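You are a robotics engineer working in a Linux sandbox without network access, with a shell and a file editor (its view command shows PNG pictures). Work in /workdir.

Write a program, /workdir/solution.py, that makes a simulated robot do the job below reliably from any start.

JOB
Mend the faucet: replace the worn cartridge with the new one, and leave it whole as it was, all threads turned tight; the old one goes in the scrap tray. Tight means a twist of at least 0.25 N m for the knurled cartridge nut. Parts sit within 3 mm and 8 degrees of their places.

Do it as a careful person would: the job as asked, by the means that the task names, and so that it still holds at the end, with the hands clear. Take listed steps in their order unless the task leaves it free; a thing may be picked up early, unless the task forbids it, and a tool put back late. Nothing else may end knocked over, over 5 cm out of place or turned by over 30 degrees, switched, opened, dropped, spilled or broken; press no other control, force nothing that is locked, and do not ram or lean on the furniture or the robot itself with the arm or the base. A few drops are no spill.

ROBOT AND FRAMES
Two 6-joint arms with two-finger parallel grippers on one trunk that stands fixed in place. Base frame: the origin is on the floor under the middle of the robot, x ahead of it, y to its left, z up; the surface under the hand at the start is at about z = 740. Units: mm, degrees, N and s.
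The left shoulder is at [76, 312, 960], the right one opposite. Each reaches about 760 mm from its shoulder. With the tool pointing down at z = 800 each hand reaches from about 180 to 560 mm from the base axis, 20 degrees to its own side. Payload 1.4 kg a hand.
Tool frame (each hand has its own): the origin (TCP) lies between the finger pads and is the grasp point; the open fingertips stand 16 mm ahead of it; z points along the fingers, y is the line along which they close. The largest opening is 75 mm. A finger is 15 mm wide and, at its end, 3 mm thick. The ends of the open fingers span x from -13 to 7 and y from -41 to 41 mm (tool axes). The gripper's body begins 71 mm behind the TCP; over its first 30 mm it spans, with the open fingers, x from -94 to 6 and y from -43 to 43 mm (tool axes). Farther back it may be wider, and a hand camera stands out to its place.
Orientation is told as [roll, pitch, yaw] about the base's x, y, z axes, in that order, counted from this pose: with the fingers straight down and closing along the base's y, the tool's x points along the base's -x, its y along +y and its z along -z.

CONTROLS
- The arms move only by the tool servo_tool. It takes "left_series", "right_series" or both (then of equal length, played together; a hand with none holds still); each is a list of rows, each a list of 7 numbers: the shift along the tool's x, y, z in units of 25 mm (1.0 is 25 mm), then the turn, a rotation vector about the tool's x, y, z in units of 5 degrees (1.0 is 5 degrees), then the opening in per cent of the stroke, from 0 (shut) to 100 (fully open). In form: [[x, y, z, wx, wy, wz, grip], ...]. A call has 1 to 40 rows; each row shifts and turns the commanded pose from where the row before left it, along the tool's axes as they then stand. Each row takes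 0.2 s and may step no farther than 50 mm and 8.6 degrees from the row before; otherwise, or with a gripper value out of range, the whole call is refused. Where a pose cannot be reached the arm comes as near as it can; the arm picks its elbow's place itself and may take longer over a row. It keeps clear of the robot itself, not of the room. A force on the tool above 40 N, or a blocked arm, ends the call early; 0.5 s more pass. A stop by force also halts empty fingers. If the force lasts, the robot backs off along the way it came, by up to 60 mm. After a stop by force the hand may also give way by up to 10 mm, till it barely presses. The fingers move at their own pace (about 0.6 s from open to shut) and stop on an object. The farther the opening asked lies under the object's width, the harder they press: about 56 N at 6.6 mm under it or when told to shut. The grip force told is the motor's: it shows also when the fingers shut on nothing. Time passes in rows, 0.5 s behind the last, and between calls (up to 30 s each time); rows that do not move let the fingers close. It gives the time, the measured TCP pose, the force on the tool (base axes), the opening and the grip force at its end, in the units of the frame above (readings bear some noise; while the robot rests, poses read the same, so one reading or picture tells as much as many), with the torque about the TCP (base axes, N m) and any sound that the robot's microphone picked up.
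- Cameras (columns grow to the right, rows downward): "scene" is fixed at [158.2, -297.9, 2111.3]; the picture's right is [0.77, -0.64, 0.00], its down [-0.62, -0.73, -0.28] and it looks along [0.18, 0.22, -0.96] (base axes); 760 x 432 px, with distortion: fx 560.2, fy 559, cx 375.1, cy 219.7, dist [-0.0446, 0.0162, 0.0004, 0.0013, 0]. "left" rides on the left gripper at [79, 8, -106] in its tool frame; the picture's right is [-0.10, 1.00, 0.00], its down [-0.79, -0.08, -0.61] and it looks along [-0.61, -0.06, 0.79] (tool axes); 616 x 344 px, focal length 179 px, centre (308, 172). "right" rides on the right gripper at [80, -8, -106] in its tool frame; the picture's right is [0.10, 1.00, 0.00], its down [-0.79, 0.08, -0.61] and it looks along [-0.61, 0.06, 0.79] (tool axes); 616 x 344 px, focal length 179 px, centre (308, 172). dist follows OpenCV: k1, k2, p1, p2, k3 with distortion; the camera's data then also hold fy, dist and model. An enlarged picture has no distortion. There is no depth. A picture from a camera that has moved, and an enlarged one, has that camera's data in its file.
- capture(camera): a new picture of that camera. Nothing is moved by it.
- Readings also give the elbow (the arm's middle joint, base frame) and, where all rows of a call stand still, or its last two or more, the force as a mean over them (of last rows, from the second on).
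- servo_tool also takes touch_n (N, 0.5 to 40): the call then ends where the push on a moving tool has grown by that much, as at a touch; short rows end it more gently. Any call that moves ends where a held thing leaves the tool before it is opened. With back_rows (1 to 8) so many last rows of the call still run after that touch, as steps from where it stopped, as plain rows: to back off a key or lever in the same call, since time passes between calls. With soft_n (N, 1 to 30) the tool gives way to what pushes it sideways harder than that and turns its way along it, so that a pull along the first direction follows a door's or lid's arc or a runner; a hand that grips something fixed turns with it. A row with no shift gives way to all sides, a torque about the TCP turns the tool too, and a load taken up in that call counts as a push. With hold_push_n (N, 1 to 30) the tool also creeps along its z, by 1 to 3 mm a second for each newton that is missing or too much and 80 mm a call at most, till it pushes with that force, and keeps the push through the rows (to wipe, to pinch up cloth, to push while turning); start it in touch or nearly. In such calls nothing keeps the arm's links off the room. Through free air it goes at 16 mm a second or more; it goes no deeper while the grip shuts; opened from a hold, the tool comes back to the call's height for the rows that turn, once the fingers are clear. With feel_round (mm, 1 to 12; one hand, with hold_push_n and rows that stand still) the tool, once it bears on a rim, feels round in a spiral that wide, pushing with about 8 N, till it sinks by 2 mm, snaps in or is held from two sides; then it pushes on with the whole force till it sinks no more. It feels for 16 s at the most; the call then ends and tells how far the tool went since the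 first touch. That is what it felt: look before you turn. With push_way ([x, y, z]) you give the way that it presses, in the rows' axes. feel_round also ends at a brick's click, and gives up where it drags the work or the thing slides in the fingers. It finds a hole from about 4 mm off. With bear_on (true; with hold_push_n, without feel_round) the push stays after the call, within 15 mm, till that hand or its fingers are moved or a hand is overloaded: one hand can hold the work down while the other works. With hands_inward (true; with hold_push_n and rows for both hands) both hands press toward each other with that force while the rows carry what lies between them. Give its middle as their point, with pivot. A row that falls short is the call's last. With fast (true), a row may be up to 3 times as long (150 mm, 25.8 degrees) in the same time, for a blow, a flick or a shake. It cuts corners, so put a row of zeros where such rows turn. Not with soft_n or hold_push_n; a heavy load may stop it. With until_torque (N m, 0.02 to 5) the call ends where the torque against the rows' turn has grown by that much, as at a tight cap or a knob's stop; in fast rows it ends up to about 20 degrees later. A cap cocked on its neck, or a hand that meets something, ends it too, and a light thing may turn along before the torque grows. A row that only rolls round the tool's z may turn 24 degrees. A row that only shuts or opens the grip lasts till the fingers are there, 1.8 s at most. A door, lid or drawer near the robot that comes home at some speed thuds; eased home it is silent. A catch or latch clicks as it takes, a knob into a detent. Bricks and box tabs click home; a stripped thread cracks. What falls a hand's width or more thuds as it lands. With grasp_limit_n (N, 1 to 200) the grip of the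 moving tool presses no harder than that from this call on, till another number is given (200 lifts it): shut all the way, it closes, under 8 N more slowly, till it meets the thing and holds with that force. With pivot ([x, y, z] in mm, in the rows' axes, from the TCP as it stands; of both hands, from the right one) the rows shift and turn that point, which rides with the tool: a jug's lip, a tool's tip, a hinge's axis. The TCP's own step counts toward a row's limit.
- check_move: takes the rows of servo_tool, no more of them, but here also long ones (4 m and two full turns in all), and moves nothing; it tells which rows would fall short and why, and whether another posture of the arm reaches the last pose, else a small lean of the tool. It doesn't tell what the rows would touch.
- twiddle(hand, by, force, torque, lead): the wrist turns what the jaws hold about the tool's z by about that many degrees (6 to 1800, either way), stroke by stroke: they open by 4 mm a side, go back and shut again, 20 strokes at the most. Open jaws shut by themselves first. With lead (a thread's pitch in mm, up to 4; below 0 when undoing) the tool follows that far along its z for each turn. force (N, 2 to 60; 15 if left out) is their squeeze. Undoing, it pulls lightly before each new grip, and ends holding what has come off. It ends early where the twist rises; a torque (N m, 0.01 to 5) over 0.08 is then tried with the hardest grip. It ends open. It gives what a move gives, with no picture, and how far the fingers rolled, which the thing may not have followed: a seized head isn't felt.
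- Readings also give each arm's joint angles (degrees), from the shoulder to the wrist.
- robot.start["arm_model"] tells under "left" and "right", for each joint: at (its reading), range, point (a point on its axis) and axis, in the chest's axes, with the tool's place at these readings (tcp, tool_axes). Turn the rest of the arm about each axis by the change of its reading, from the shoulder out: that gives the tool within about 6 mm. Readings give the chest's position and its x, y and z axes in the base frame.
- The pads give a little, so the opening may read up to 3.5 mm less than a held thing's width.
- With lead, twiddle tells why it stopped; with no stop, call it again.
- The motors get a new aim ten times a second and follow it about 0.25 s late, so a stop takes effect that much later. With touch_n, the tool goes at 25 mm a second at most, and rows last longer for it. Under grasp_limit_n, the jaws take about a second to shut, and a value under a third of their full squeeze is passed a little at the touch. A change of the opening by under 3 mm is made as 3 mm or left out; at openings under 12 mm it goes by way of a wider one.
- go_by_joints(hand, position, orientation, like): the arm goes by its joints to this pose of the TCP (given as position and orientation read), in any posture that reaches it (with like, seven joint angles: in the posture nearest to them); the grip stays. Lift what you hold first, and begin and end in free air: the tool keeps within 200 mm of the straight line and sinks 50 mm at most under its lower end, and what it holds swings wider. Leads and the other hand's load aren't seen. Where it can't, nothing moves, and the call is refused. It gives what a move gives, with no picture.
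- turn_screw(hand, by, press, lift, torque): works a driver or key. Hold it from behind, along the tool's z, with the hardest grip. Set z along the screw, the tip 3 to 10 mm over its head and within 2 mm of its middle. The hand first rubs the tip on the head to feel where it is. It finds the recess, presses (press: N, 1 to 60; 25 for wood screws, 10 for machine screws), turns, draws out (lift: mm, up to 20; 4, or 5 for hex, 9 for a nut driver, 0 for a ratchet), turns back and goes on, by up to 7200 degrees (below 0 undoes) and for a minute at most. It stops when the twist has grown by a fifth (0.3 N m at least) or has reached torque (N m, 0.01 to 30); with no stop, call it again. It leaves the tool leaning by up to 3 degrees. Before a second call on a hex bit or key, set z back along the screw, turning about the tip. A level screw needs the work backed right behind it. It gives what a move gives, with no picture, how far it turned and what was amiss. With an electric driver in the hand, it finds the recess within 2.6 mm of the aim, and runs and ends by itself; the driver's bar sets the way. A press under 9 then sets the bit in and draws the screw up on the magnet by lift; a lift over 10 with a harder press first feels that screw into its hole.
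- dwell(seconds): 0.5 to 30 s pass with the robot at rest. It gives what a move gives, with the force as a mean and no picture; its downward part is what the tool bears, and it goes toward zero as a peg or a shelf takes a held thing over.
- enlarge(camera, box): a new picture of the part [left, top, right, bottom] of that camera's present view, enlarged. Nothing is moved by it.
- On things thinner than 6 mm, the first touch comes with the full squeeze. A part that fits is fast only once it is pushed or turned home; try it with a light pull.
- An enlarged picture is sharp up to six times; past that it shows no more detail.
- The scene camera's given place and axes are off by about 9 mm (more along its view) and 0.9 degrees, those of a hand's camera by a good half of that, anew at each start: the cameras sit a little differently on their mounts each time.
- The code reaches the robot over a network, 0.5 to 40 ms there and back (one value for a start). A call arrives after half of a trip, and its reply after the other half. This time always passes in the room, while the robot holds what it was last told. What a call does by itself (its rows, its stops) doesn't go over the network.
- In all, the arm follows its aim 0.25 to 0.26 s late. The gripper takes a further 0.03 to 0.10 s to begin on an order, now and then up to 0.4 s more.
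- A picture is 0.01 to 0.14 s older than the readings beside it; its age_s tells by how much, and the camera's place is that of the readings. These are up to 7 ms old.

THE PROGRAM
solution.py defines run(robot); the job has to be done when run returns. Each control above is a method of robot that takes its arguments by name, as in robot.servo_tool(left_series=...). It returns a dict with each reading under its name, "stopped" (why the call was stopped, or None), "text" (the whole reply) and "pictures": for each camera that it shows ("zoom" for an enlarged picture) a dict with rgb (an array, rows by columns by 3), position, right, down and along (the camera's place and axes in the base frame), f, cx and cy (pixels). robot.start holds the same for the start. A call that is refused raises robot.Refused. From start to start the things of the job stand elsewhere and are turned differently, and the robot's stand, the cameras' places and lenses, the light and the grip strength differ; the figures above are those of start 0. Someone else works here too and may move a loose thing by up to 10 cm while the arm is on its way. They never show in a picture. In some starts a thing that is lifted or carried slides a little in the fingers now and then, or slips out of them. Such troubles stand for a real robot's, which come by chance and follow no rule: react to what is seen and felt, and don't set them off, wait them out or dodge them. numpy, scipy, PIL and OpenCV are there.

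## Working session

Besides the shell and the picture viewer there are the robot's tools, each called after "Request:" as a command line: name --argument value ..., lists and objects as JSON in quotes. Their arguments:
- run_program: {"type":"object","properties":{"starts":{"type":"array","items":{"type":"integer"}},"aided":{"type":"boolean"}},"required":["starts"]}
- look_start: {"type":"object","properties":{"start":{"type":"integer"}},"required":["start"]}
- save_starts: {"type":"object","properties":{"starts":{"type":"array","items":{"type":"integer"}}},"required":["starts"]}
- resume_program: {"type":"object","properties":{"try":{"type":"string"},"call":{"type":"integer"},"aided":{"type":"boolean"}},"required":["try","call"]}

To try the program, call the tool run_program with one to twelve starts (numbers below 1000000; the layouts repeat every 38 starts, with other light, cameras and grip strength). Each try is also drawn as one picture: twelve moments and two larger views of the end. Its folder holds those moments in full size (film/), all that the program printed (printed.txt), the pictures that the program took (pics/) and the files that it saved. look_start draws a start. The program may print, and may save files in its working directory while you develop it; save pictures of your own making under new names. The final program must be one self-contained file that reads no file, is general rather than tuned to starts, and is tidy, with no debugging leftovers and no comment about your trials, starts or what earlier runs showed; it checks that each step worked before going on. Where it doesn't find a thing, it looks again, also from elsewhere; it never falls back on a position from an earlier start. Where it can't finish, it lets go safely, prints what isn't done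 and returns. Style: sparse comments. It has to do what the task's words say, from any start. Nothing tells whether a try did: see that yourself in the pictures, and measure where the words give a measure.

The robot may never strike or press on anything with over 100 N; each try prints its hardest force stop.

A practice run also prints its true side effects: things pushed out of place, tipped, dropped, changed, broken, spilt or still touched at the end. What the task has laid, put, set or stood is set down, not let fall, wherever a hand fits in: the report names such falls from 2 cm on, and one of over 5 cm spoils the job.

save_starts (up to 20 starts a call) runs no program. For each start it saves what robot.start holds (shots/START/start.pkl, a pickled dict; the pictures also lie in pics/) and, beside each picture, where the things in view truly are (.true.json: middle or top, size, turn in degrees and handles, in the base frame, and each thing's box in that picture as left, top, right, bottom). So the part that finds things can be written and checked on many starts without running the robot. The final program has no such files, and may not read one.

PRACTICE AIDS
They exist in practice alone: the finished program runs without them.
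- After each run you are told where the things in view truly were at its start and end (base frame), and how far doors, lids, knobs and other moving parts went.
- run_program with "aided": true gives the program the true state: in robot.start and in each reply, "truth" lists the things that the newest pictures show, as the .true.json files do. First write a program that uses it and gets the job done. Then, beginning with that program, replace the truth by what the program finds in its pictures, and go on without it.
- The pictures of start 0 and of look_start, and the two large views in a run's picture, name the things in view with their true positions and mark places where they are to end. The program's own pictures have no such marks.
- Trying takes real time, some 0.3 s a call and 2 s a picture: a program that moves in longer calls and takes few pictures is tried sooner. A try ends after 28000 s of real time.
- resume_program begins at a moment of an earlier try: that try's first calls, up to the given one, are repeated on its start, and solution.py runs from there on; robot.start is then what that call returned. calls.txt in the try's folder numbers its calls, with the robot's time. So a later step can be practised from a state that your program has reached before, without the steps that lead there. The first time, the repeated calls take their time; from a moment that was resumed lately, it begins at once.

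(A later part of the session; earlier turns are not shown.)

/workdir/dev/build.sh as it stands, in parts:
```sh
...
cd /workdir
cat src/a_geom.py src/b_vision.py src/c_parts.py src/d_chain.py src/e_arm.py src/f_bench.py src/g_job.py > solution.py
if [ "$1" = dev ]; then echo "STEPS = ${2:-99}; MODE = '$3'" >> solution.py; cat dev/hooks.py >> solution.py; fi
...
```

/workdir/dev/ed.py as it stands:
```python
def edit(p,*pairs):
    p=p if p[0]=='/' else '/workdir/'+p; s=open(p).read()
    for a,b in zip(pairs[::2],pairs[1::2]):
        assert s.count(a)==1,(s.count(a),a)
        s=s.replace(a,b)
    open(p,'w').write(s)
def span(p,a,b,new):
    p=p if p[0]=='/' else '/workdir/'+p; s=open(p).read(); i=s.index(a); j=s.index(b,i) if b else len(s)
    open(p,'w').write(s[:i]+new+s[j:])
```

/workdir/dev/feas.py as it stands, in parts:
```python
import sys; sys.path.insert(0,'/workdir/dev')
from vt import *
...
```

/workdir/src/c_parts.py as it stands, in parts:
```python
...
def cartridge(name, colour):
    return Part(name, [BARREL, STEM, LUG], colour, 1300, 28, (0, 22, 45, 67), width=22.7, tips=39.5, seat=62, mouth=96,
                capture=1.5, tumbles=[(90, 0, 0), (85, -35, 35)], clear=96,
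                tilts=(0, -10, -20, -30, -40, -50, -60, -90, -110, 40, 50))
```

Request:
run_program --starts '[2,4,8,11,14,17]' --aided true

```text
start 2: the program ran to its end; ended at 733 s after 484 calls; force stops 0; side effects: none; picture: runs/053_start2/film.png
truly, at the start (base frame, mm): new cartridge middle [436.0, 160.0, 778.0], turned 134.0 degrees; faucet lever middle [525.0, 366.0, 872.0], turned -180.0 degrees; faucet dome middle [525.0, 330.0, 842.0], turned -180.0 degrees; scrap tray top [525.0, -100.0, 744.0], turned -90.0 degrees; bleach cup middle [280.0, 340.0, 756.0], turned -82.0 degrees; scrap tray middle [525.0, -100.0, 751.0], turned -90.0 degrees; cup cover middle [340.0, 140.0, 749.0], turned -86.0 degrees
truly, at the end (base frame, mm): new cartridge middle [525.0, 332.0, 840.0], turned 180.0 degrees; heat limit ring middle [361.0, 597.0, 745.0], turned -149.0 degrees; faucet lever middle [440.0, 512.0, 752.0], turned -180.0 degrees; knurled cartridge nut middle [399.0, 318.0, 747.0], turned -178.0 degrees; faucet dome middle [318.0, 476.0, 756.0], turned -180.0 degrees; worn cartridge middle [532.0, -101.0, 763.0], turned 45.0 degrees; scrap tray top [525.0, -100.0, 744.0], turned -90.0 degrees; bleach cup middle [280.0, 340.0, 756.0], turned -82.0 degrees; cup cover middle [340.0, 140.0, 749.0], turned -86.0 degrees
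put the worn cartridge in the scrap tray: the worn cartridge slipped out of the fingers
fit the new cartridge: the new cartridge slipped out of the fingers
The faucet is mended.
calls 484 pics 80 real 617 cpu 57

start 4: the program ran to its end; ended at 592 s after 364 calls; force stops 0; side effects: none; picture: runs/053_start4/film.png
truly, at the start (base frame, mm): new cartridge middle [530.0, -61.0, 778.0], turned -86.0 degrees; heat limit ring middle [525.0, 130.0, 848.0], turned -180.0 degrees; faucet lever middle [525.0, 166.0, 872.0], turned -180.0 degrees; faucet dome middle [525.0, 130.0, 842.0], turned -180.0 degrees; scrap tray top [476.0, -176.0, 744.0], turned -2.0 degrees; bleach cup middle [280.0, 140.0, 756.0], turned -82.0 degrees; cup cover middle [340.0, -60.0, 749.0], turned -86.0 degrees; scrap tray middle [476.0, -176.0, 751.0], turned -2.0 degrees
truly, at the end (base frame, mm): new cartridge middle [525.0, 132.0, 840.0], turned 179.0 degrees; heat limit ring middle [440.0, 42.0, 745.0], turned 150.0 degrees; faucet lever middle [417.0, 269.0, 752.0], turned 149.0 degrees; knurled cartridge nut middle [398.0, 401.0, 747.0], turned -176.0 degrees; faucet dome middle [523.0, 359.0, 756.0], turned -149.0 degrees; worn cartridge middle [492.0, -176.0, 761.0], turned -153.0 degrees; scrap tray top [476.0, -176.0, 744.0], turned -2.0 degrees; bleach cup middle [280.0, 140.0, 756.0], turned -82.0 degrees; scrap tray middle [476.0, -176.0, 751.0], turned -2.0 degrees; cup cover middle [340.0, -60.0, 749.0], turned -86.0 degrees
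put the worn cartridge in the scrap tray: the worn cartridge slipped out of the fingers
fit the new cartridge: the new cartridge slipped out of the fingers
The faucet is mended.
calls 364 pics 58 real 518 cpu 55

start 8: the program ran to its end; ended at 599 s after 387 calls; force stops 0; side effects: none; picture: runs/053_start8/film.png
truly, at the start (base frame, mm): new cartridge middle [566.0, 22.0, 778.0], turned 76.0 degrees; heat limit ring middle [475.0, 180.0, 848.0], turned -180.0 degrees; faucet lever middle [475.0, 216.0, 872.0], turned -180.0 degrees; faucet dome middle [475.0, 180.0, 842.0], turned -180.0 degrees; scrap tray top [423.0, -181.0, 744.0], turned 138.0 degrees; scrap tray middle [423.0, -181.0, 751.0], turned 138.0 degrees; cup cover middle [290.0, -10.0, 749.0], turned -86.0 degrees; bleach cup middle [230.0, 190.0, 756.0], turned -82.0 degrees; leaflet middle [750.0, -49.0, 873.0], turned -100.0 degrees
truly, at the end (base frame, mm): new cartridge middle [475.0, 181.0, 840.0], turned 179.0 degrees; heat limit ring middle [402.0, 42.0, 745.0], turned 151.0 degrees; faucet lever middle [401.0, 392.0, 752.0], turned -179.0 degrees; knurled cartridge nut middle [360.0, 122.0, 747.0], turned 169.0 degrees; faucet dome middle [321.0, 278.0, 756.0], turned 120.0 degrees; worn cartridge middle [425.0, -185.0, 761.0], turned -147.0 degrees; scrap tray top [423.0, -181.0, 744.0], turned 138.0 degrees; bleach cup middle [230.0, 190.0, 756.0], turned -82.0 degrees; scrap tray middle [423.0, -181.0, 751.0], turned 138.0 degrees
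put the worn cartridge in the scrap tray: the worn cartridge slipped out of the fingers
fit the new cartridge: the new cartridge slipped out of the fingers
The faucet is mended.
calls 387 pics 69 real 522 cpu 55

start 11: the program ran to its end; ended at 610 s after 391 calls; force stops 0; side effects: none; picture: runs/053_start11/film.png
truly, at the start (base frame, mm): new cartridge middle [518.0, -75.0, 778.0], turned -143.0 degrees; heat limit ring middle [525.0, 230.0, 848.0], turned -180.0 degrees; faucet lever middle [525.0, 266.0, 872.0], turned -180.0 degrees; faucet dome middle [525.0, 230.0, 842.0], turned -180.0 degrees; scrap tray top [493.0, 70.0, 744.0], turned -94.0 degrees; bleach cup middle [280.0, 240.0, 756.0], turned -82.0 degrees; cup cover middle [340.0, 40.0, 749.0], turned -86.0 degrees; scrap tray middle [493.0, 70.0, 751.0], turned -94.0 degrees; leaflet middle [772.0, -79.0, 873.0], turned -92.0 degrees
truly, at the end (base frame, mm): new cartridge middle [525.0, 231.0, 840.0], turned -180.0 degrees; heat limit ring middle [358.0, 476.0, 745.0], turned 180.0 degrees; faucet lever middle [439.0, 393.0, 752.0], turned -180.0 degrees; knurled cartridge nut middle [318.0, 360.0, 747.0], turned -164.0 degrees; faucet dome middle [397.0, 241.0, 756.0], turned 150.0 degrees; worn cartridge middle [491.0, 78.0, 761.0], turned -35.0 degrees; scrap tray top [493.0, 70.0, 744.0], turned -94.0 degrees; bleach cup middle [280.0, 240.0, 756.0], turned -82.0 degrees
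put the worn cartridge in the scrap tray: the worn cartridge slipped out of the fingers
fit the new cartridge: the new cartridge slipped out of the fingers
The faucet is mended.
calls 391 pics 63 real 512 cpu 46

start 14: the program ran to its end; ended at 632 s after 383 calls; force stops 0; side effects: none; picture: runs/053_start14/film.png
truly, at the start (base frame, mm): new cartridge middle [645.0, 97.0, 778.0], turned 21.0 degrees; heat limit ring middle [525.0, 180.0, 848.0], turned -180.0 degrees; faucet lever middle [525.0, 216.0, 872.0], turned -180.0 degrees; faucet dome middle [525.0, 180.0, 842.0], turned -180.0 degrees; scrap tray top [525.0, -250.0, 744.0], turned -90.0 degrees; bleach cup middle [280.0, 190.0, 756.0], turned -82.0 degrees; cup cover middle [340.0, -10.0, 749.0], turned -86.0 degrees; scrap tray middle [525.0, -250.0, 751.0], turned -90.0 degrees
truly, at the end (base frame, mm): new cartridge middle [525.0, 182.0, 840.0], turned 179.0 degrees; heat limit ring middle [439.0, 479.0, 745.0], turned -149.0 degrees; faucet lever middle [461.0, 347.0, 752.0], turned 150.0 degrees; knurled cartridge nut middle [440.0, 82.0, 747.0], turned -154.0 degrees; faucet dome middle [360.0, 399.0, 756.0], turned 150.0 degrees; worn cartridge middle [525.0, -256.0, 762.0], turned 95.0 degrees; scrap tray top [525.0, -250.0, 744.0], turned -90.0 degrees; bleach cup middle [280.0, 190.0, 756.0], turned -82.0 degrees; scrap tray middle [525.0, -250.0, 751.0], turned -90.0 degrees
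put the worn cartridge in the scrap tray: the worn cartridge slipped out of the fingers
fit the new cartridge: the new cartridge slipped out of the fingers
The faucet is mended.
calls 383 pics 61 real 543 cpu 51

start 17: the program ran to its end; ended at 448 s after 281 calls; force stops 0; side effects: none; picture: runs/053_start17/film.png
truly, at the start (base frame, mm): new cartridge middle [558.0, 131.0, 778.0], turned -139.0 degrees; faucet lever middle [475.0, 316.0, 872.0], turned -180.0 degrees; faucet dome middle [475.0, 280.0, 842.0], turned -180.0 degrees; scrap tray top [432.0, 21.0, 744.0], turned 138.0 degrees; bleach cup middle [230.0, 290.0, 756.0], turned -82.0 degrees; cup cover middle [290.0, 90.0, 749.0], turned -86.0 degrees; scrap tray middle [432.0, 21.0, 751.0], turned 138.0 degrees
truly, at the end (base frame, mm): new cartridge middle [558.0, 131.0, 778.0], turned -139.0 degrees; heat limit ring middle [482.0, 475.0, 745.0], turned -150.0 degrees; faucet lever middle [360.0, 433.0, 752.0], turned 180.0 degrees; knurled cartridge nut middle [326.0, 598.0, 747.0], turned -178.0 degrees; faucet dome middle [398.0, 163.0, 756.0], turned 150.0 degrees; worn cartridge middle [280.0, 290.0, 759.0], turned 21.0 degrees; scrap tray top [432.0, 21.0, 744.0], turned 138.0 degrees; bleach cup middle [229.0, 290.0, 756.0], turned -83.0 degrees; cup cover middle [290.0, 90.0, 749.0], turned -86.0 degrees
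put the worn cartridge in the scrap tray: the worn cartridge slipped out of the fingers
put the worn cartridge in the scrap tray: no hand can bring the worn cartridge where it has to go
put the worn cartridge in the scrap tray: no hand can bring the worn cartridge where it has to go
put the worn cartridge in the scrap tray: no hand can bring the worn cartridge where it has to go
put the worn cartridge in the scrap tray: no hand can bring the worn cartridge where it has to go
put the worn cartridge in the scrap tray: no hand can bring the worn cartridge where it has to go
put the worn cartridge in the scrap tray: no hand can bring the worn cartridge where it has to go
put the worn cartridge in the scrap tray: no hand can bring the worn cartridge where it has to go
Not done: put the worn cartridge in the scrap tray; fit the new cartridge
calls 281 pics 48 real 423 cpu 62
```

```bash
cd /workdir && python3 - <<'E'
import sys; sys.path.insert(0,'/workdir/dev')
from ed import edit
edit('src/c_parts.py',"""clear=96,
                tilts=(0, -10, -20, -30, -40, -50, -60, -90, -110, 40, 50))""","""clear=96,
                tilts=(0, -10, -20, -30, -40, -50, -60, -90, 40, 50))""")
E
sh dev/build.sh && diff /tmp/w/solution_050.py solution.py; md5sum solution.py; grep -c "development only\|_log\|MODE" solution.py
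```

```text
1728 solution.py
228c228,229
< Fit = namedtuple('Fit', 'T cov match count score', defaults=(0.0, 0.0, -1.0))
---
> # `match` is the share of the edges that were met, `weakest` that share in the direction where it is least.
> Fit = namedtuple('Fit', 'T cov match weakest count score', defaults=(0.0, 0.0, 0.0, -1.0))
234a236
> DIRECTIONS = np.array([wave(np.radians(np.arange(0, 180, 5))) for wave in (np.cos, np.sin)])
377c379,380
<     return Fit(T, np.linalg.inv(info), float(met @ e[:, 6] / e[:, 6].sum()), float(met @ e[:, 6]))
---
>     facing = e[:, 6:] * np.square(normals @ DIRECTIONS) + 1e-9
>     return Fit(T, np.linalg.inv(info), met @ e[:, 6] / e[:, 6].sum(), (met @ facing / facing.sum(0)).min(), met @ e[:, 6])
501c504
<                 tilts=(0, -10, -20, -30, -40, -50, -60, -90, -110, 40, 50, 90, 110))
---
>                 tilts=(0, -10, -20, -30, -40, -50, -60, -90, 40, 50))
853c856,857
< def has_colour(picture, thing, T):
---
> def is_likely(picture, thing, fit):
>     """Whether a fit has the thing's colour, and rests on more than one straight edge."""
855c859,860
<     return thing.colour == 'grey' or np.mean(picture.colours(apply(T, inner)) == thing.colour) > 0.15
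---
>     coloured = thing.colour == 'grey' or np.mean(picture.colours(apply(fit.T, inner)) == thing.colour) > 0.15
>     return coloured and fit.weakest > 0.36
1043c1048
<             if fit.score >= least and fit.count > 35 and (not thing.fallen or has_colour(picture, thing, fit.T)):
---
>             if fit.score >= least and fit.count > 35 and (not (thing.fallen or own is FALLEN) or is_likely(picture, thing, fit)):
1285a1291,1292
>             if not part.base:
>                 part.lose(part.T)
cda48c801312b16d7b6c431a312c1572  solution.py
0
```

Request:
run_program --starts '[7601,7604,7607,7610,7613,7616,7618,7621,7625,7629,7632,7637]'

```text
start 7601: the program ran to its end; ended at 984 s after 634 calls; force stops 0; side effects: none; picture: runs/054_start7601/film.png
truly, at the start (base frame, mm): new cartridge middle [460.0, 452.0, 778.0], turned 113.0 degrees; faucet lever middle [425.0, 366.0, 872.0], turned -180.0 degrees; faucet dome middle [425.0, 330.0, 842.0], turned -180.0 degrees; scrap tray top [407.0, 151.0, 744.0], turned 171.0 degrees; bleach cup middle [180.0, 340.0, 756.0], turned -82.0 degrees
truly, at the end (base frame, mm): new cartridge middle [425.0, 331.0, 840.0], turned -179.0 degrees; heat limit ring middle [425.0, 330.0, 848.0], turned 180.0 degrees; faucet lever middle [424.0, 365.0, 872.0], turned -179.0 degrees; knurled cartridge nut middle [425.0, 330.0, 835.0], turned -94.0 degrees; faucet dome middle [425.0, 330.0, 842.0], turned -178.0 degrees; worn cartridge middle [406.0, 149.0, 782.0], turned 141.0 degrees; scrap tray top [407.0, 151.0, 744.0], turned 171.0 degrees; bleach cup middle [180.0, 340.0, 756.0], turned -82.0 degrees; cup cover middle [240.0, 140.0, 749.0], turned -86.0 degrees; scrap tray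 middle [407.0, 151.0, 751.0], turned 171.0 degrees
fit the nut: the nut slipped out of the fingers
fit the nut: the nut slipped out of the fingers
The faucet is mended.

start 7604: the program ran to its end; ended at 1102 s after 688 calls; force stops 0; side effects: none; picture: runs/054_start7604/film.png
truly, at the start (base frame, mm): new cartridge middle [530.0, -61.0, 778.0], turned -86.0 degrees; heat limit ring middle [525.0, 130.0, 848.0], turned -180.0 degrees; faucet lever middle [525.0, 166.0, 872.0], turned -180.0 degrees; faucet dome middle [525.0, 130.0, 842.0], turned -180.0 degrees; scrap tray top [476.0, -176.0, 744.0], turned -2.0 degrees; bleach cup middle [280.0, 140.0, 756.0], turned -82.0 degrees; cup cover middle [340.0, -60.0, 749.0], turned -86.0 degrees; scrap tray middle [476.0, -176.0, 751.0], turned -2.0 degrees
truly, at the end (base frame, mm): new cartridge middle [525.0, 132.0, 840.0], turned -179.0 degrees; heat limit ring middle [526.0, 130.0, 848.0], turned -179.0 degrees; faucet lever middle [525.0, 166.0, 872.0], turned -179.0 degrees; knurled cartridge nut middle [525.0, 130.0, 835.0], turned 60.0 degrees; faucet dome middle [525.0, 130.0, 842.0], turned -180.0 degrees; worn cartridge middle [478.0, -181.0, 782.0], turned 146.0 degrees; scrap tray top [476.0, -176.0, 744.0], turned -2.0 degrees; bleach cup middle [280.0, 140.0, 756.0], turned -82.0 degrees; scrap tray middle [476.0, -176.0, 751.0], turned -2.0 degrees; cup cover middle [340.0, -60.0, 749.0], turned -86.0 degrees
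The faucet is mended.

start 7607: the program ran to its end; ended at 1131 s after 730 calls; force stops 0; side effects: none; picture: runs/054_start7607/film.png
truly, at the start (base frame, mm): new cartridge middle [522.0, 21.0, 778.0], turned 77.0 degrees; heat limit ring middle [525.0, 230.0, 848.0], turned -180.0 degrees; faucet lever middle [525.0, 266.0, 872.0], turned -180.0 degrees; faucet dome middle [525.0, 230.0, 842.0], turned -180.0 degrees; scrap tray top [525.0, -200.0, 744.0], turned -90.0 degrees; bleach cup middle [280.0, 240.0, 756.0], turned -82.0 degrees; cup cover middle [340.0, 40.0, 749.0], turned -86.0 degrees; scrap tray middle [525.0, -200.0, 751.0], turned -90.0 degrees
truly, at the end (base frame, mm): new cartridge middle [525.0, 231.0, 840.0], turned -178.0 degrees; heat limit ring middle [526.0, 230.0, 848.0], turned -179.0 degrees; faucet lever middle [525.0, 266.0, 872.0], turned -178.0 degrees; knurled cartridge nut middle [525.0, 230.0, 835.0], turned 171.0 degrees; faucet dome middle [525.0, 230.0, 842.0], turned 180.0 degrees; worn cartridge middle [524.0, -202.0, 782.0], turned 30.0 degrees; scrap tray top [525.0, -200.0, 744.0], turned -90.0 degrees; bleach cup middle [280.0, 240.0, 756.0], turned -82.0 degrees; scrap tray middle [525.0, -200.0, 751.0], turned -90.0 degrees
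The faucet is mended.

start 7610: the program ran to its end; ended at 1031 s after 656 calls; force stops 0; side effects: none; picture: runs/054_start7610/film.png
truly, at the start (base frame, mm): new cartridge middle [481.0, 35.0, 778.0], turned 153.0 degrees; faucet lever middle [525.0, 166.0, 872.0], turned -180.0 degrees; faucet dome middle [525.0, 130.0, 842.0], turned -180.0 degrees; worn cartridge middle [525.0, 132.0, 840.0], turned -180.0 degrees; scrap tray top [525.0, -300.0, 744.0], turned -90.0 degrees; bleach cup middle [280.0, 140.0, 756.0], turned -82.0 degrees; cup cover middle [340.0, -60.0, 749.0], turned -86.0 degrees
truly, at the end (base frame, mm): new cartridge middle [525.0, 131.0, 840.0], turned -179.0 degrees; heat limit ring middle [525.0, 130.0, 848.0], turned -179.0 degrees; faucet lever middle [525.0, 165.0, 872.0], turned -179.0 degrees; knurled cartridge nut middle [525.0, 130.0, 835.0], turned -172.0 degrees; faucet dome middle [525.0, 130.0, 842.0], turned -180.0 degrees; worn cartridge middle [531.0, -299.0, 782.0], turned 27.0 degrees; scrap tray top [525.0, -300.0, 744.0], turned -90.0 degrees; scrap tray middle [525.0, -300.0, 751.0], turned -90.0 degrees; bleach cup middle [280.0, 140.0, 756.0], turned -82.0 degrees
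The faucet is mended.

start 7613: the program ran to its end; ended at 1036 s after 664 calls; force stops 0; side effects: none; picture: runs/054_start7613/film.png
truly, at the start (base frame, mm): new cartridge middle [331.0, -205.0, 778.0], turned -30.0 degrees; faucet lever middle [475.0, 166.0, 872.0], turned -180.0 degrees; faucet dome middle [475.0, 130.0, 842.0], turned -180.0 degrees; scrap tray top [475.0, -300.0, 744.0], turned -90.0 degrees; cup cover middle [290.0, -60.0, 749.0], turned -86.0 degrees; bleach cup middle [230.0, 140.0, 756.0], turned -82.0 degrees; scrap tray middle [475.0, -300.0, 751.0], turned -90.0 degrees
truly, at the end (base frame, mm): new cartridge middle [475.0, 132.0, 840.0], turned -179.0 degrees; heat limit ring middle [475.0, 131.0, 848.0], turned -178.0 degrees; faucet lever middle [475.0, 166.0, 873.0], turned -180.0 degrees; knurled cartridge nut middle [475.0, 130.0, 835.0], turned -114.0 degrees; faucet dome middle [475.0, 130.0, 842.0], turned -179.0 degrees; worn cartridge middle [475.0, -302.0, 782.0], turned 122.0 degrees; scrap tray top [475.0, -300.0, 744.0], turned -90.0 degrees; scrap tray middle [475.0, -300.0, 751.0], turned -90.0 degrees; bleach cup middle [230.0, 140.0, 756.0], turned -82.0 degrees; cup cover middle [290.0, -60.0, 749.0], turned -86.0 degrees
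The faucet is mended.

start 7616: the program ran to its end; ended at 1002 s after 641 calls; force stops 0; side effects: none; picture: runs/054_start7616/film.png
truly, at the start (base frame, mm): new cartridge middle [523.0, 167.0, 778.0], turned -65.0 degrees; heat limit ring middle [475.0, 280.0, 848.0], turned -180.0 degrees; faucet lever middle [475.0, 316.0, 872.0], turned -180.0 degrees; faucet dome middle [475.0, 280.0, 842.0], turned -180.0 degrees; worn cartridge middle [475.0, 281.0, 840.0], turned -180.0 degrees; scrap tray top [475.0, -150.0, 744.0], turned -90.0 degrees; scrap tray middle [475.0, -150.0, 751.0], turned -90.0 degrees; bleach cup middle [230.0, 290.0, 756.0], turned -82.0 degrees; cup cover middle [290.0, 90.0, 749.0], turned -86.0 degrees
truly, at the end (base frame, mm): new cartridge middle [475.0, 281.0, 840.0], turned -178.0 degrees; heat limit ring middle [475.0, 280.0, 848.0], turned 176.0 degrees; faucet lever middle [474.0, 316.0, 872.0], turned -178.0 degrees; knurled cartridge nut middle [475.0, 280.0, 835.0], turned 91.0 degrees; faucet dome middle [475.0, 280.0, 842.0], turned -180.0 degrees; worn cartridge middle [473.0, -148.0, 782.0], turned 30.0 degrees; scrap tray top [475.0, -150.0, 744.0], turned -90.0 degrees; bleach cup middle [230.0, 290.0, 756.0], turned -82.0 degrees; scrap tray middle [475.0, -150.0, 751.0], turned -90.0 degrees; cup cover middle [290.0, 90.0, 749.0], turned -86.0 degrees
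The faucet is mended.

start 7618: the program ran to its end; ended at 1011 s after 649 calls; force stops 0; side effects: none; picture: runs/054_start7618/film.png
truly, at the start (base frame, mm): new cartridge middle [590.0, 150.0, 778.0], turned -5.0 degrees; faucet lever middle [475.0, 366.0, 872.0], turned -180.0 degrees; faucet dome middle [475.0, 330.0, 842.0], turned -180.0 degrees; scrap tray top [413.0, 216.0, 744.0], turned -22.0 degrees; bleach cup middle [230.0, 340.0, 756.0], turned -82.0 degrees; scrap tray middle [413.0, 216.0, 751.0], turned -22.0 degrees; cup cover middle [290.0, 140.0, 749.0], turned -86.0 degrees
truly, at the end (base frame, mm): new cartridge middle [475.0, 331.0, 840.0], turned -178.0 degrees; heat limit ring middle [475.0, 330.0, 848.0], turned -180.0 degrees; faucet lever middle [473.0, 365.0, 872.0], turned -178.0 degrees; knurled cartridge nut middle [475.0, 330.0, 835.0], turned -93.0 degrees; faucet dome middle [475.0, 330.0, 842.0], turned -180.0 degrees; worn cartridge middle [412.0, 214.0, 782.0], turned 158.0 degrees; scrap tray top [413.0, 216.0, 744.0], turned -22.0 degrees; bleach cup middle [230.0, 340.0, 756.0], turned -82.0 degrees; scrap tray middle [413.0, 216.0, 751.0], turned -22.0 degrees; cup cover middle [290.0, 140.0, 749.0], turned -86.0 degrees
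The faucet is mended.

start 7621: the program ran to its end; ended at 1100 s after 683 calls; force stops 0; side effects: none; picture: runs/054_start7621/film.png
truly, at the start (base frame, mm): new cartridge middle [460.0, 94.0, 778.0], turned -83.0 degrees; faucet lever middle [525.0, 216.0, 872.0], turned -180.0 degrees; faucet dome middle [525.0, 180.0, 842.0], turned -180.0 degrees; scrap tray top [525.0, -250.0, 744.0], turned -90.0 degrees; cup cover middle [340.0, -10.0, 749.0], turned -86.0 degrees; bleach cup middle [280.0, 190.0, 756.0], turned -82.0 degrees; scrap tray middle [525.0, -250.0, 751.0], turned -90.0 degrees
truly, at the end (base frame, mm): new cartridge middle [525.0, 181.0, 840.0], turned 180.0 degrees; heat limit ring middle [525.0, 180.0, 848.0], turned -180.0 degrees; faucet lever middle [525.0, 216.0, 872.0], turned 180.0 degrees; knurled cartridge nut middle [525.0, 180.0, 835.0], turned -176.0 degrees; faucet dome middle [525.0, 180.0, 842.0], turned -180.0 degrees; worn cartridge middle [528.0, -251.0, 782.0], turned 121.0 degrees; scrap tray top [525.0, -250.0, 744.0], turned -90.0 degrees; bleach cup middle [280.0, 190.0, 756.0], turned -82.0 degrees; scrap tray middle [525.0, -250.0, 751.0], turned -90.0 degrees
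fit the nut: the nut slipped out of the fingers
The faucet is mended.

start 7625: the program ran to its end; ended at 948 s after 606 calls; force stops 0; side effects: none; picture: runs/054_start7625/film.png
truly, at the start (base frame, mm): new cartridge middle [355.0, 215.0, 778.0], turned -84.0 degrees; faucet lever middle [475.0, 316.0, 872.0], turned -180.0 degrees; faucet dome middle [475.0, 280.0, 842.0], turned -180.0 degrees; scrap tray top [552.0, 75.0, 744.0], turned 147.0 degrees; bleach cup middle [230.0, 290.0, 756.0], turned -82.0 degrees; cup cover middle [290.0, 90.0, 749.0], turned -86.0 degrees; scrap tray middle [552.0, 75.0, 751.0], turned 147.0 degrees
truly, at the end (base frame, mm): new cartridge middle [475.0, 281.0, 840.0], turned -179.0 degrees; heat limit ring middle [475.0, 280.0, 848.0], turned -179.0 degrees; faucet lever middle [474.0, 316.0, 872.0], turned -179.0 degrees; knurled cartridge nut middle [475.0, 280.0, 835.0], turned 116.0 degrees; faucet dome middle [475.0, 280.0, 842.0], turned -179.0 degrees; worn cartridge middle [538.0, 83.0, 782.0], turned -154.0 degrees; scrap tray top [552.0, 75.0, 744.0], turned 147.0 degrees; bleach cup middle [230.0, 290.0, 756.0], turned -82.0 degrees; cup cover middle [290.0, 90.0, 749.0], turned -86.0 degrees
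The faucet is mended.

start 7629: the program ran to its end; ended at 1073 s after 691 calls; force stops 0; side effects: none; picture: runs/054_start7629/film.png
truly, at the start (base frame, mm): new cartridge middle [537.0, 67.0, 778.0], turned 82.0 degrees; heat limit ring middle [525.0, 180.0, 848.0], turned -180.0 degrees; faucet lever middle [525.0, 216.0, 872.0], turned -180.0 degrees; faucet dome middle [525.0, 180.0, 842.0], turned -180.0 degrees; scrap tray top [467.0, -166.0, 744.0], turned 166.0 degrees; bleach cup middle [280.0, 190.0, 756.0], turned -82.0 degrees; cup cover middle [340.0, -10.0, 749.0], turned -86.0 degrees; scrap tray middle [467.0, -166.0, 751.0], turned 166.0 degrees
truly, at the end (base frame, mm): new cartridge middle [525.0, 181.0, 840.0], turned -178.0 degrees; heat limit ring middle [525.0, 179.0, 848.0], turned -179.0 degrees; faucet lever middle [524.0, 215.0, 872.0], turned -179.0 degrees; knurled cartridge nut middle [525.0, 180.0, 835.0], turned 166.0 degrees; faucet dome middle [525.0, 180.0, 842.0], turned -180.0 degrees; worn cartridge middle [470.0, -168.0, 782.0], turned 137.0 degrees; scrap tray top [467.0, -166.0, 744.0], turned 166.0 degrees; bleach cup middle [280.0, 190.0, 756.0], turned -82.0 degrees; scrap tray middle [467.0, -166.0, 751.0], turned 166.0 degrees
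The faucet is mended.

start 7632: the program ran to its end; ended at 906 s after 584 calls; force stops 0; side effects: none; picture: runs/054_start7632/film.png
truly, at the start (base frame, mm): new cartridge middle [391.0, 202.0, 778.0], turned 76.0 degrees; heat limit ring middle [425.0, 330.0, 848.0], turned -180.0 degrees; faucet lever middle [425.0, 366.0, 872.0], turned -180.0 degrees; faucet dome middle [425.0, 330.0, 842.0], turned -180.0 degrees; scrap tray top [412.0, 49.0, 744.0], turned -167.0 degrees; bleach cup middle [180.0, 340.0, 756.0], turned -82.0 degrees; scrap tray middle [412.0, 49.0, 751.0], turned -167.0 degrees; cup cover middle [240.0, 140.0, 749.0], turned -86.0 degrees
truly, at the end (base frame, mm): new cartridge middle [425.0, 331.0, 840.0], turned -179.0 degrees; heat limit ring middle [425.0, 330.0, 848.0], turned -180.0 degrees; faucet lever middle [424.0, 365.0, 872.0], turned -179.0 degrees; knurled cartridge nut middle [425.0, 330.0, 835.0], turned -76.0 degrees; faucet dome middle [425.0, 330.0, 842.0], turned 179.0 degrees; worn cartridge middle [410.0, 47.0, 782.0], turned 163.0 degrees; scrap tray top [412.0, 49.0, 744.0], turned -167.0 degrees; bleach cup middle [180.0, 340.0, 756.0], turned -82.0 degrees; cup cover middle [240.0, 140.0, 749.0], turned -86.0 degrees
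The faucet is mended.

start 7637: the program ran to its end; ended at 972 s after 622 calls; force stops 0; side effects: none; picture: runs/054_start7637/film.png
truly, at the start (base frame, mm): new cartridge middle [466.0, 190.0, 778.0], turned 158.0 degrees; heat limit ring middle [525.0, 330.0, 848.0], turned -180.0 degrees; faucet lever middle [525.0, 366.0, 872.0], turned -180.0 degrees; faucet dome middle [525.0, 330.0, 842.0], turned -180.0 degrees; scrap tray top [566.0, 67.0, 744.0], turned -95.0 degrees; bleach cup middle [280.0, 340.0, 756.0], turned -82.0 degrees; cup cover middle [340.0, 140.0, 749.0], turned -86.0 degrees; scrap tray middle [566.0, 67.0, 751.0], turned -95.0 degrees
truly, at the end (base frame, mm): new cartridge middle [525.0, 331.0, 840.0], turned -178.0 degrees; heat limit ring middle [525.0, 330.0, 848.0], turned 180.0 degrees; faucet lever middle [524.0, 366.0, 873.0], turned -179.0 degrees; knurled cartridge nut middle [525.0, 330.0, 835.0], turned -99.0 degrees; faucet dome middle [525.0, 330.0, 842.0], turned 172.0 degrees; worn cartridge middle [569.0, 62.0, 782.0], turned -125.0 degrees; scrap tray top [566.0, 67.0, 744.0], turned -95.0 degrees; bleach cup middle [280.0, 340.0, 756.0], turned -82.0 degrees; cup cover middle [340.0, 140.0, 749.0], turned -86.0 degrees
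The faucet is mended.
```

```bash
cd /workdir && md5sum solution.py runs/054_start7637/solution.py && python3 - <<'E'
from PIL import Image, ImageDraw
import glob,os
ims=[]
for d in sorted(glob.glob('runs/054_*')):
    p=sorted(glob.glob(d+'/pics/*zoom*.png'),key=lambda f:int(os.path.basename(f).split('_')[0]))[-1]
    im=Image.open(p).convert('RGB'); im=im.resize((400,int(400*im.height/im.width))); ImageDraw.Draw(im).text((4,4),d[-4:],fill='yellow'); ims.append(im)
w,h=ims[0].size
M=Image.new('RGB',(w*4,h*3))
for i,im in enumerate(ims): M.paste(im,(i%4*w,i//4*h))
M.save('/tmp/end.png')
E
python3 dev/pics.py 054:7601:300-385+054:7621:335-425 6 0.42
```

```text
cda48c801312b16d7b6c431a312c1572  solution.py
cda48c801312b16d7b6c431a312c1572  runs/054_start7637/solution.py
```

View /tmp/end.png

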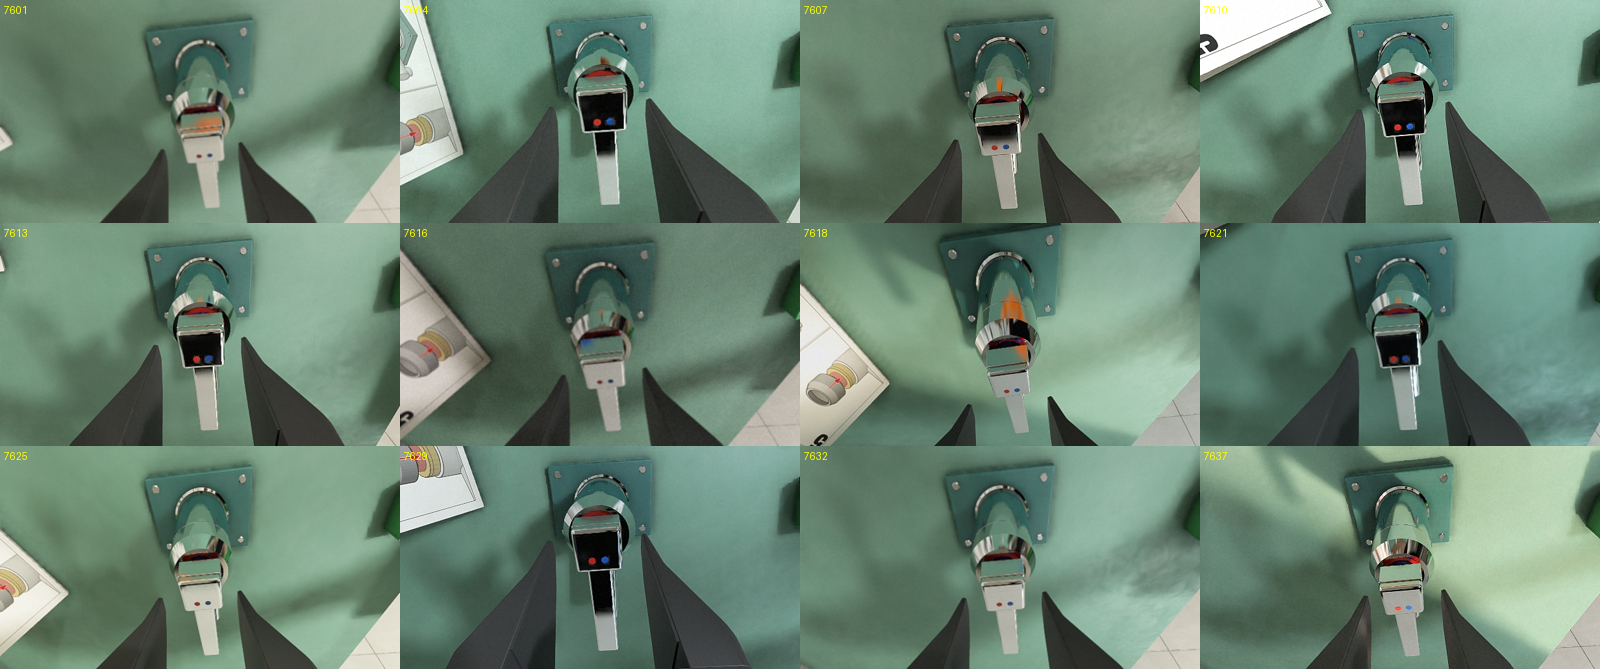

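View /tmp/m.png

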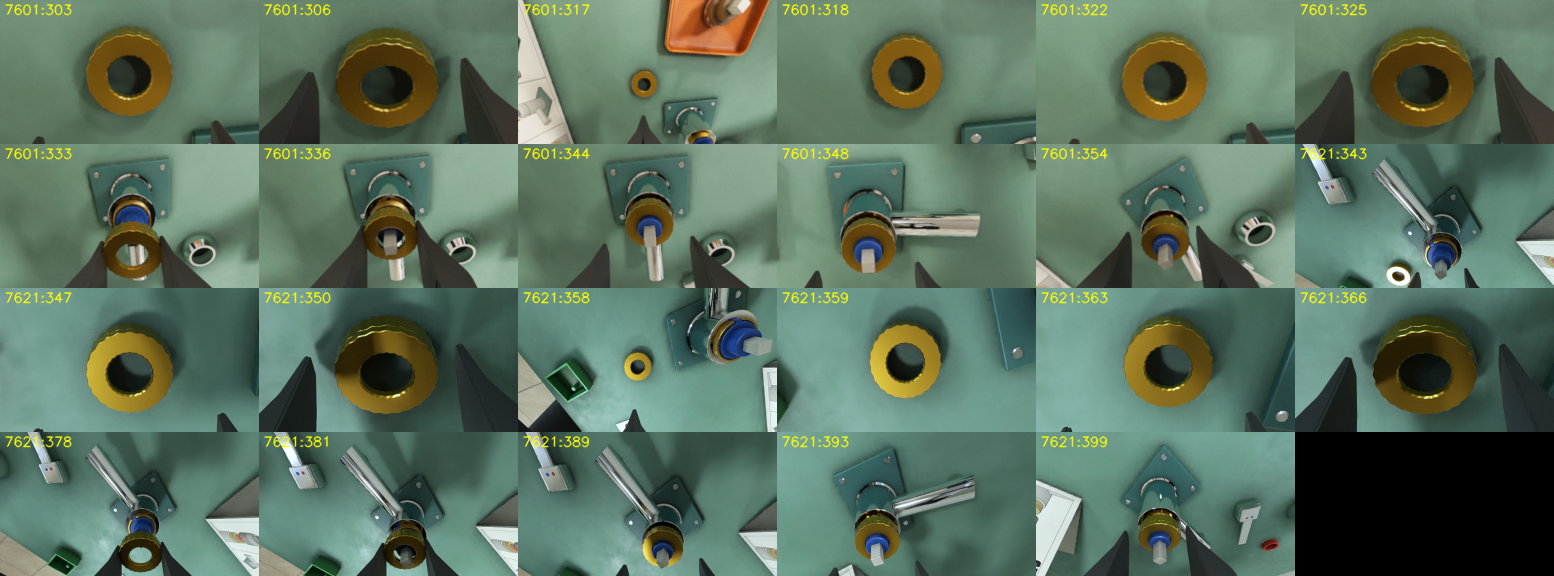

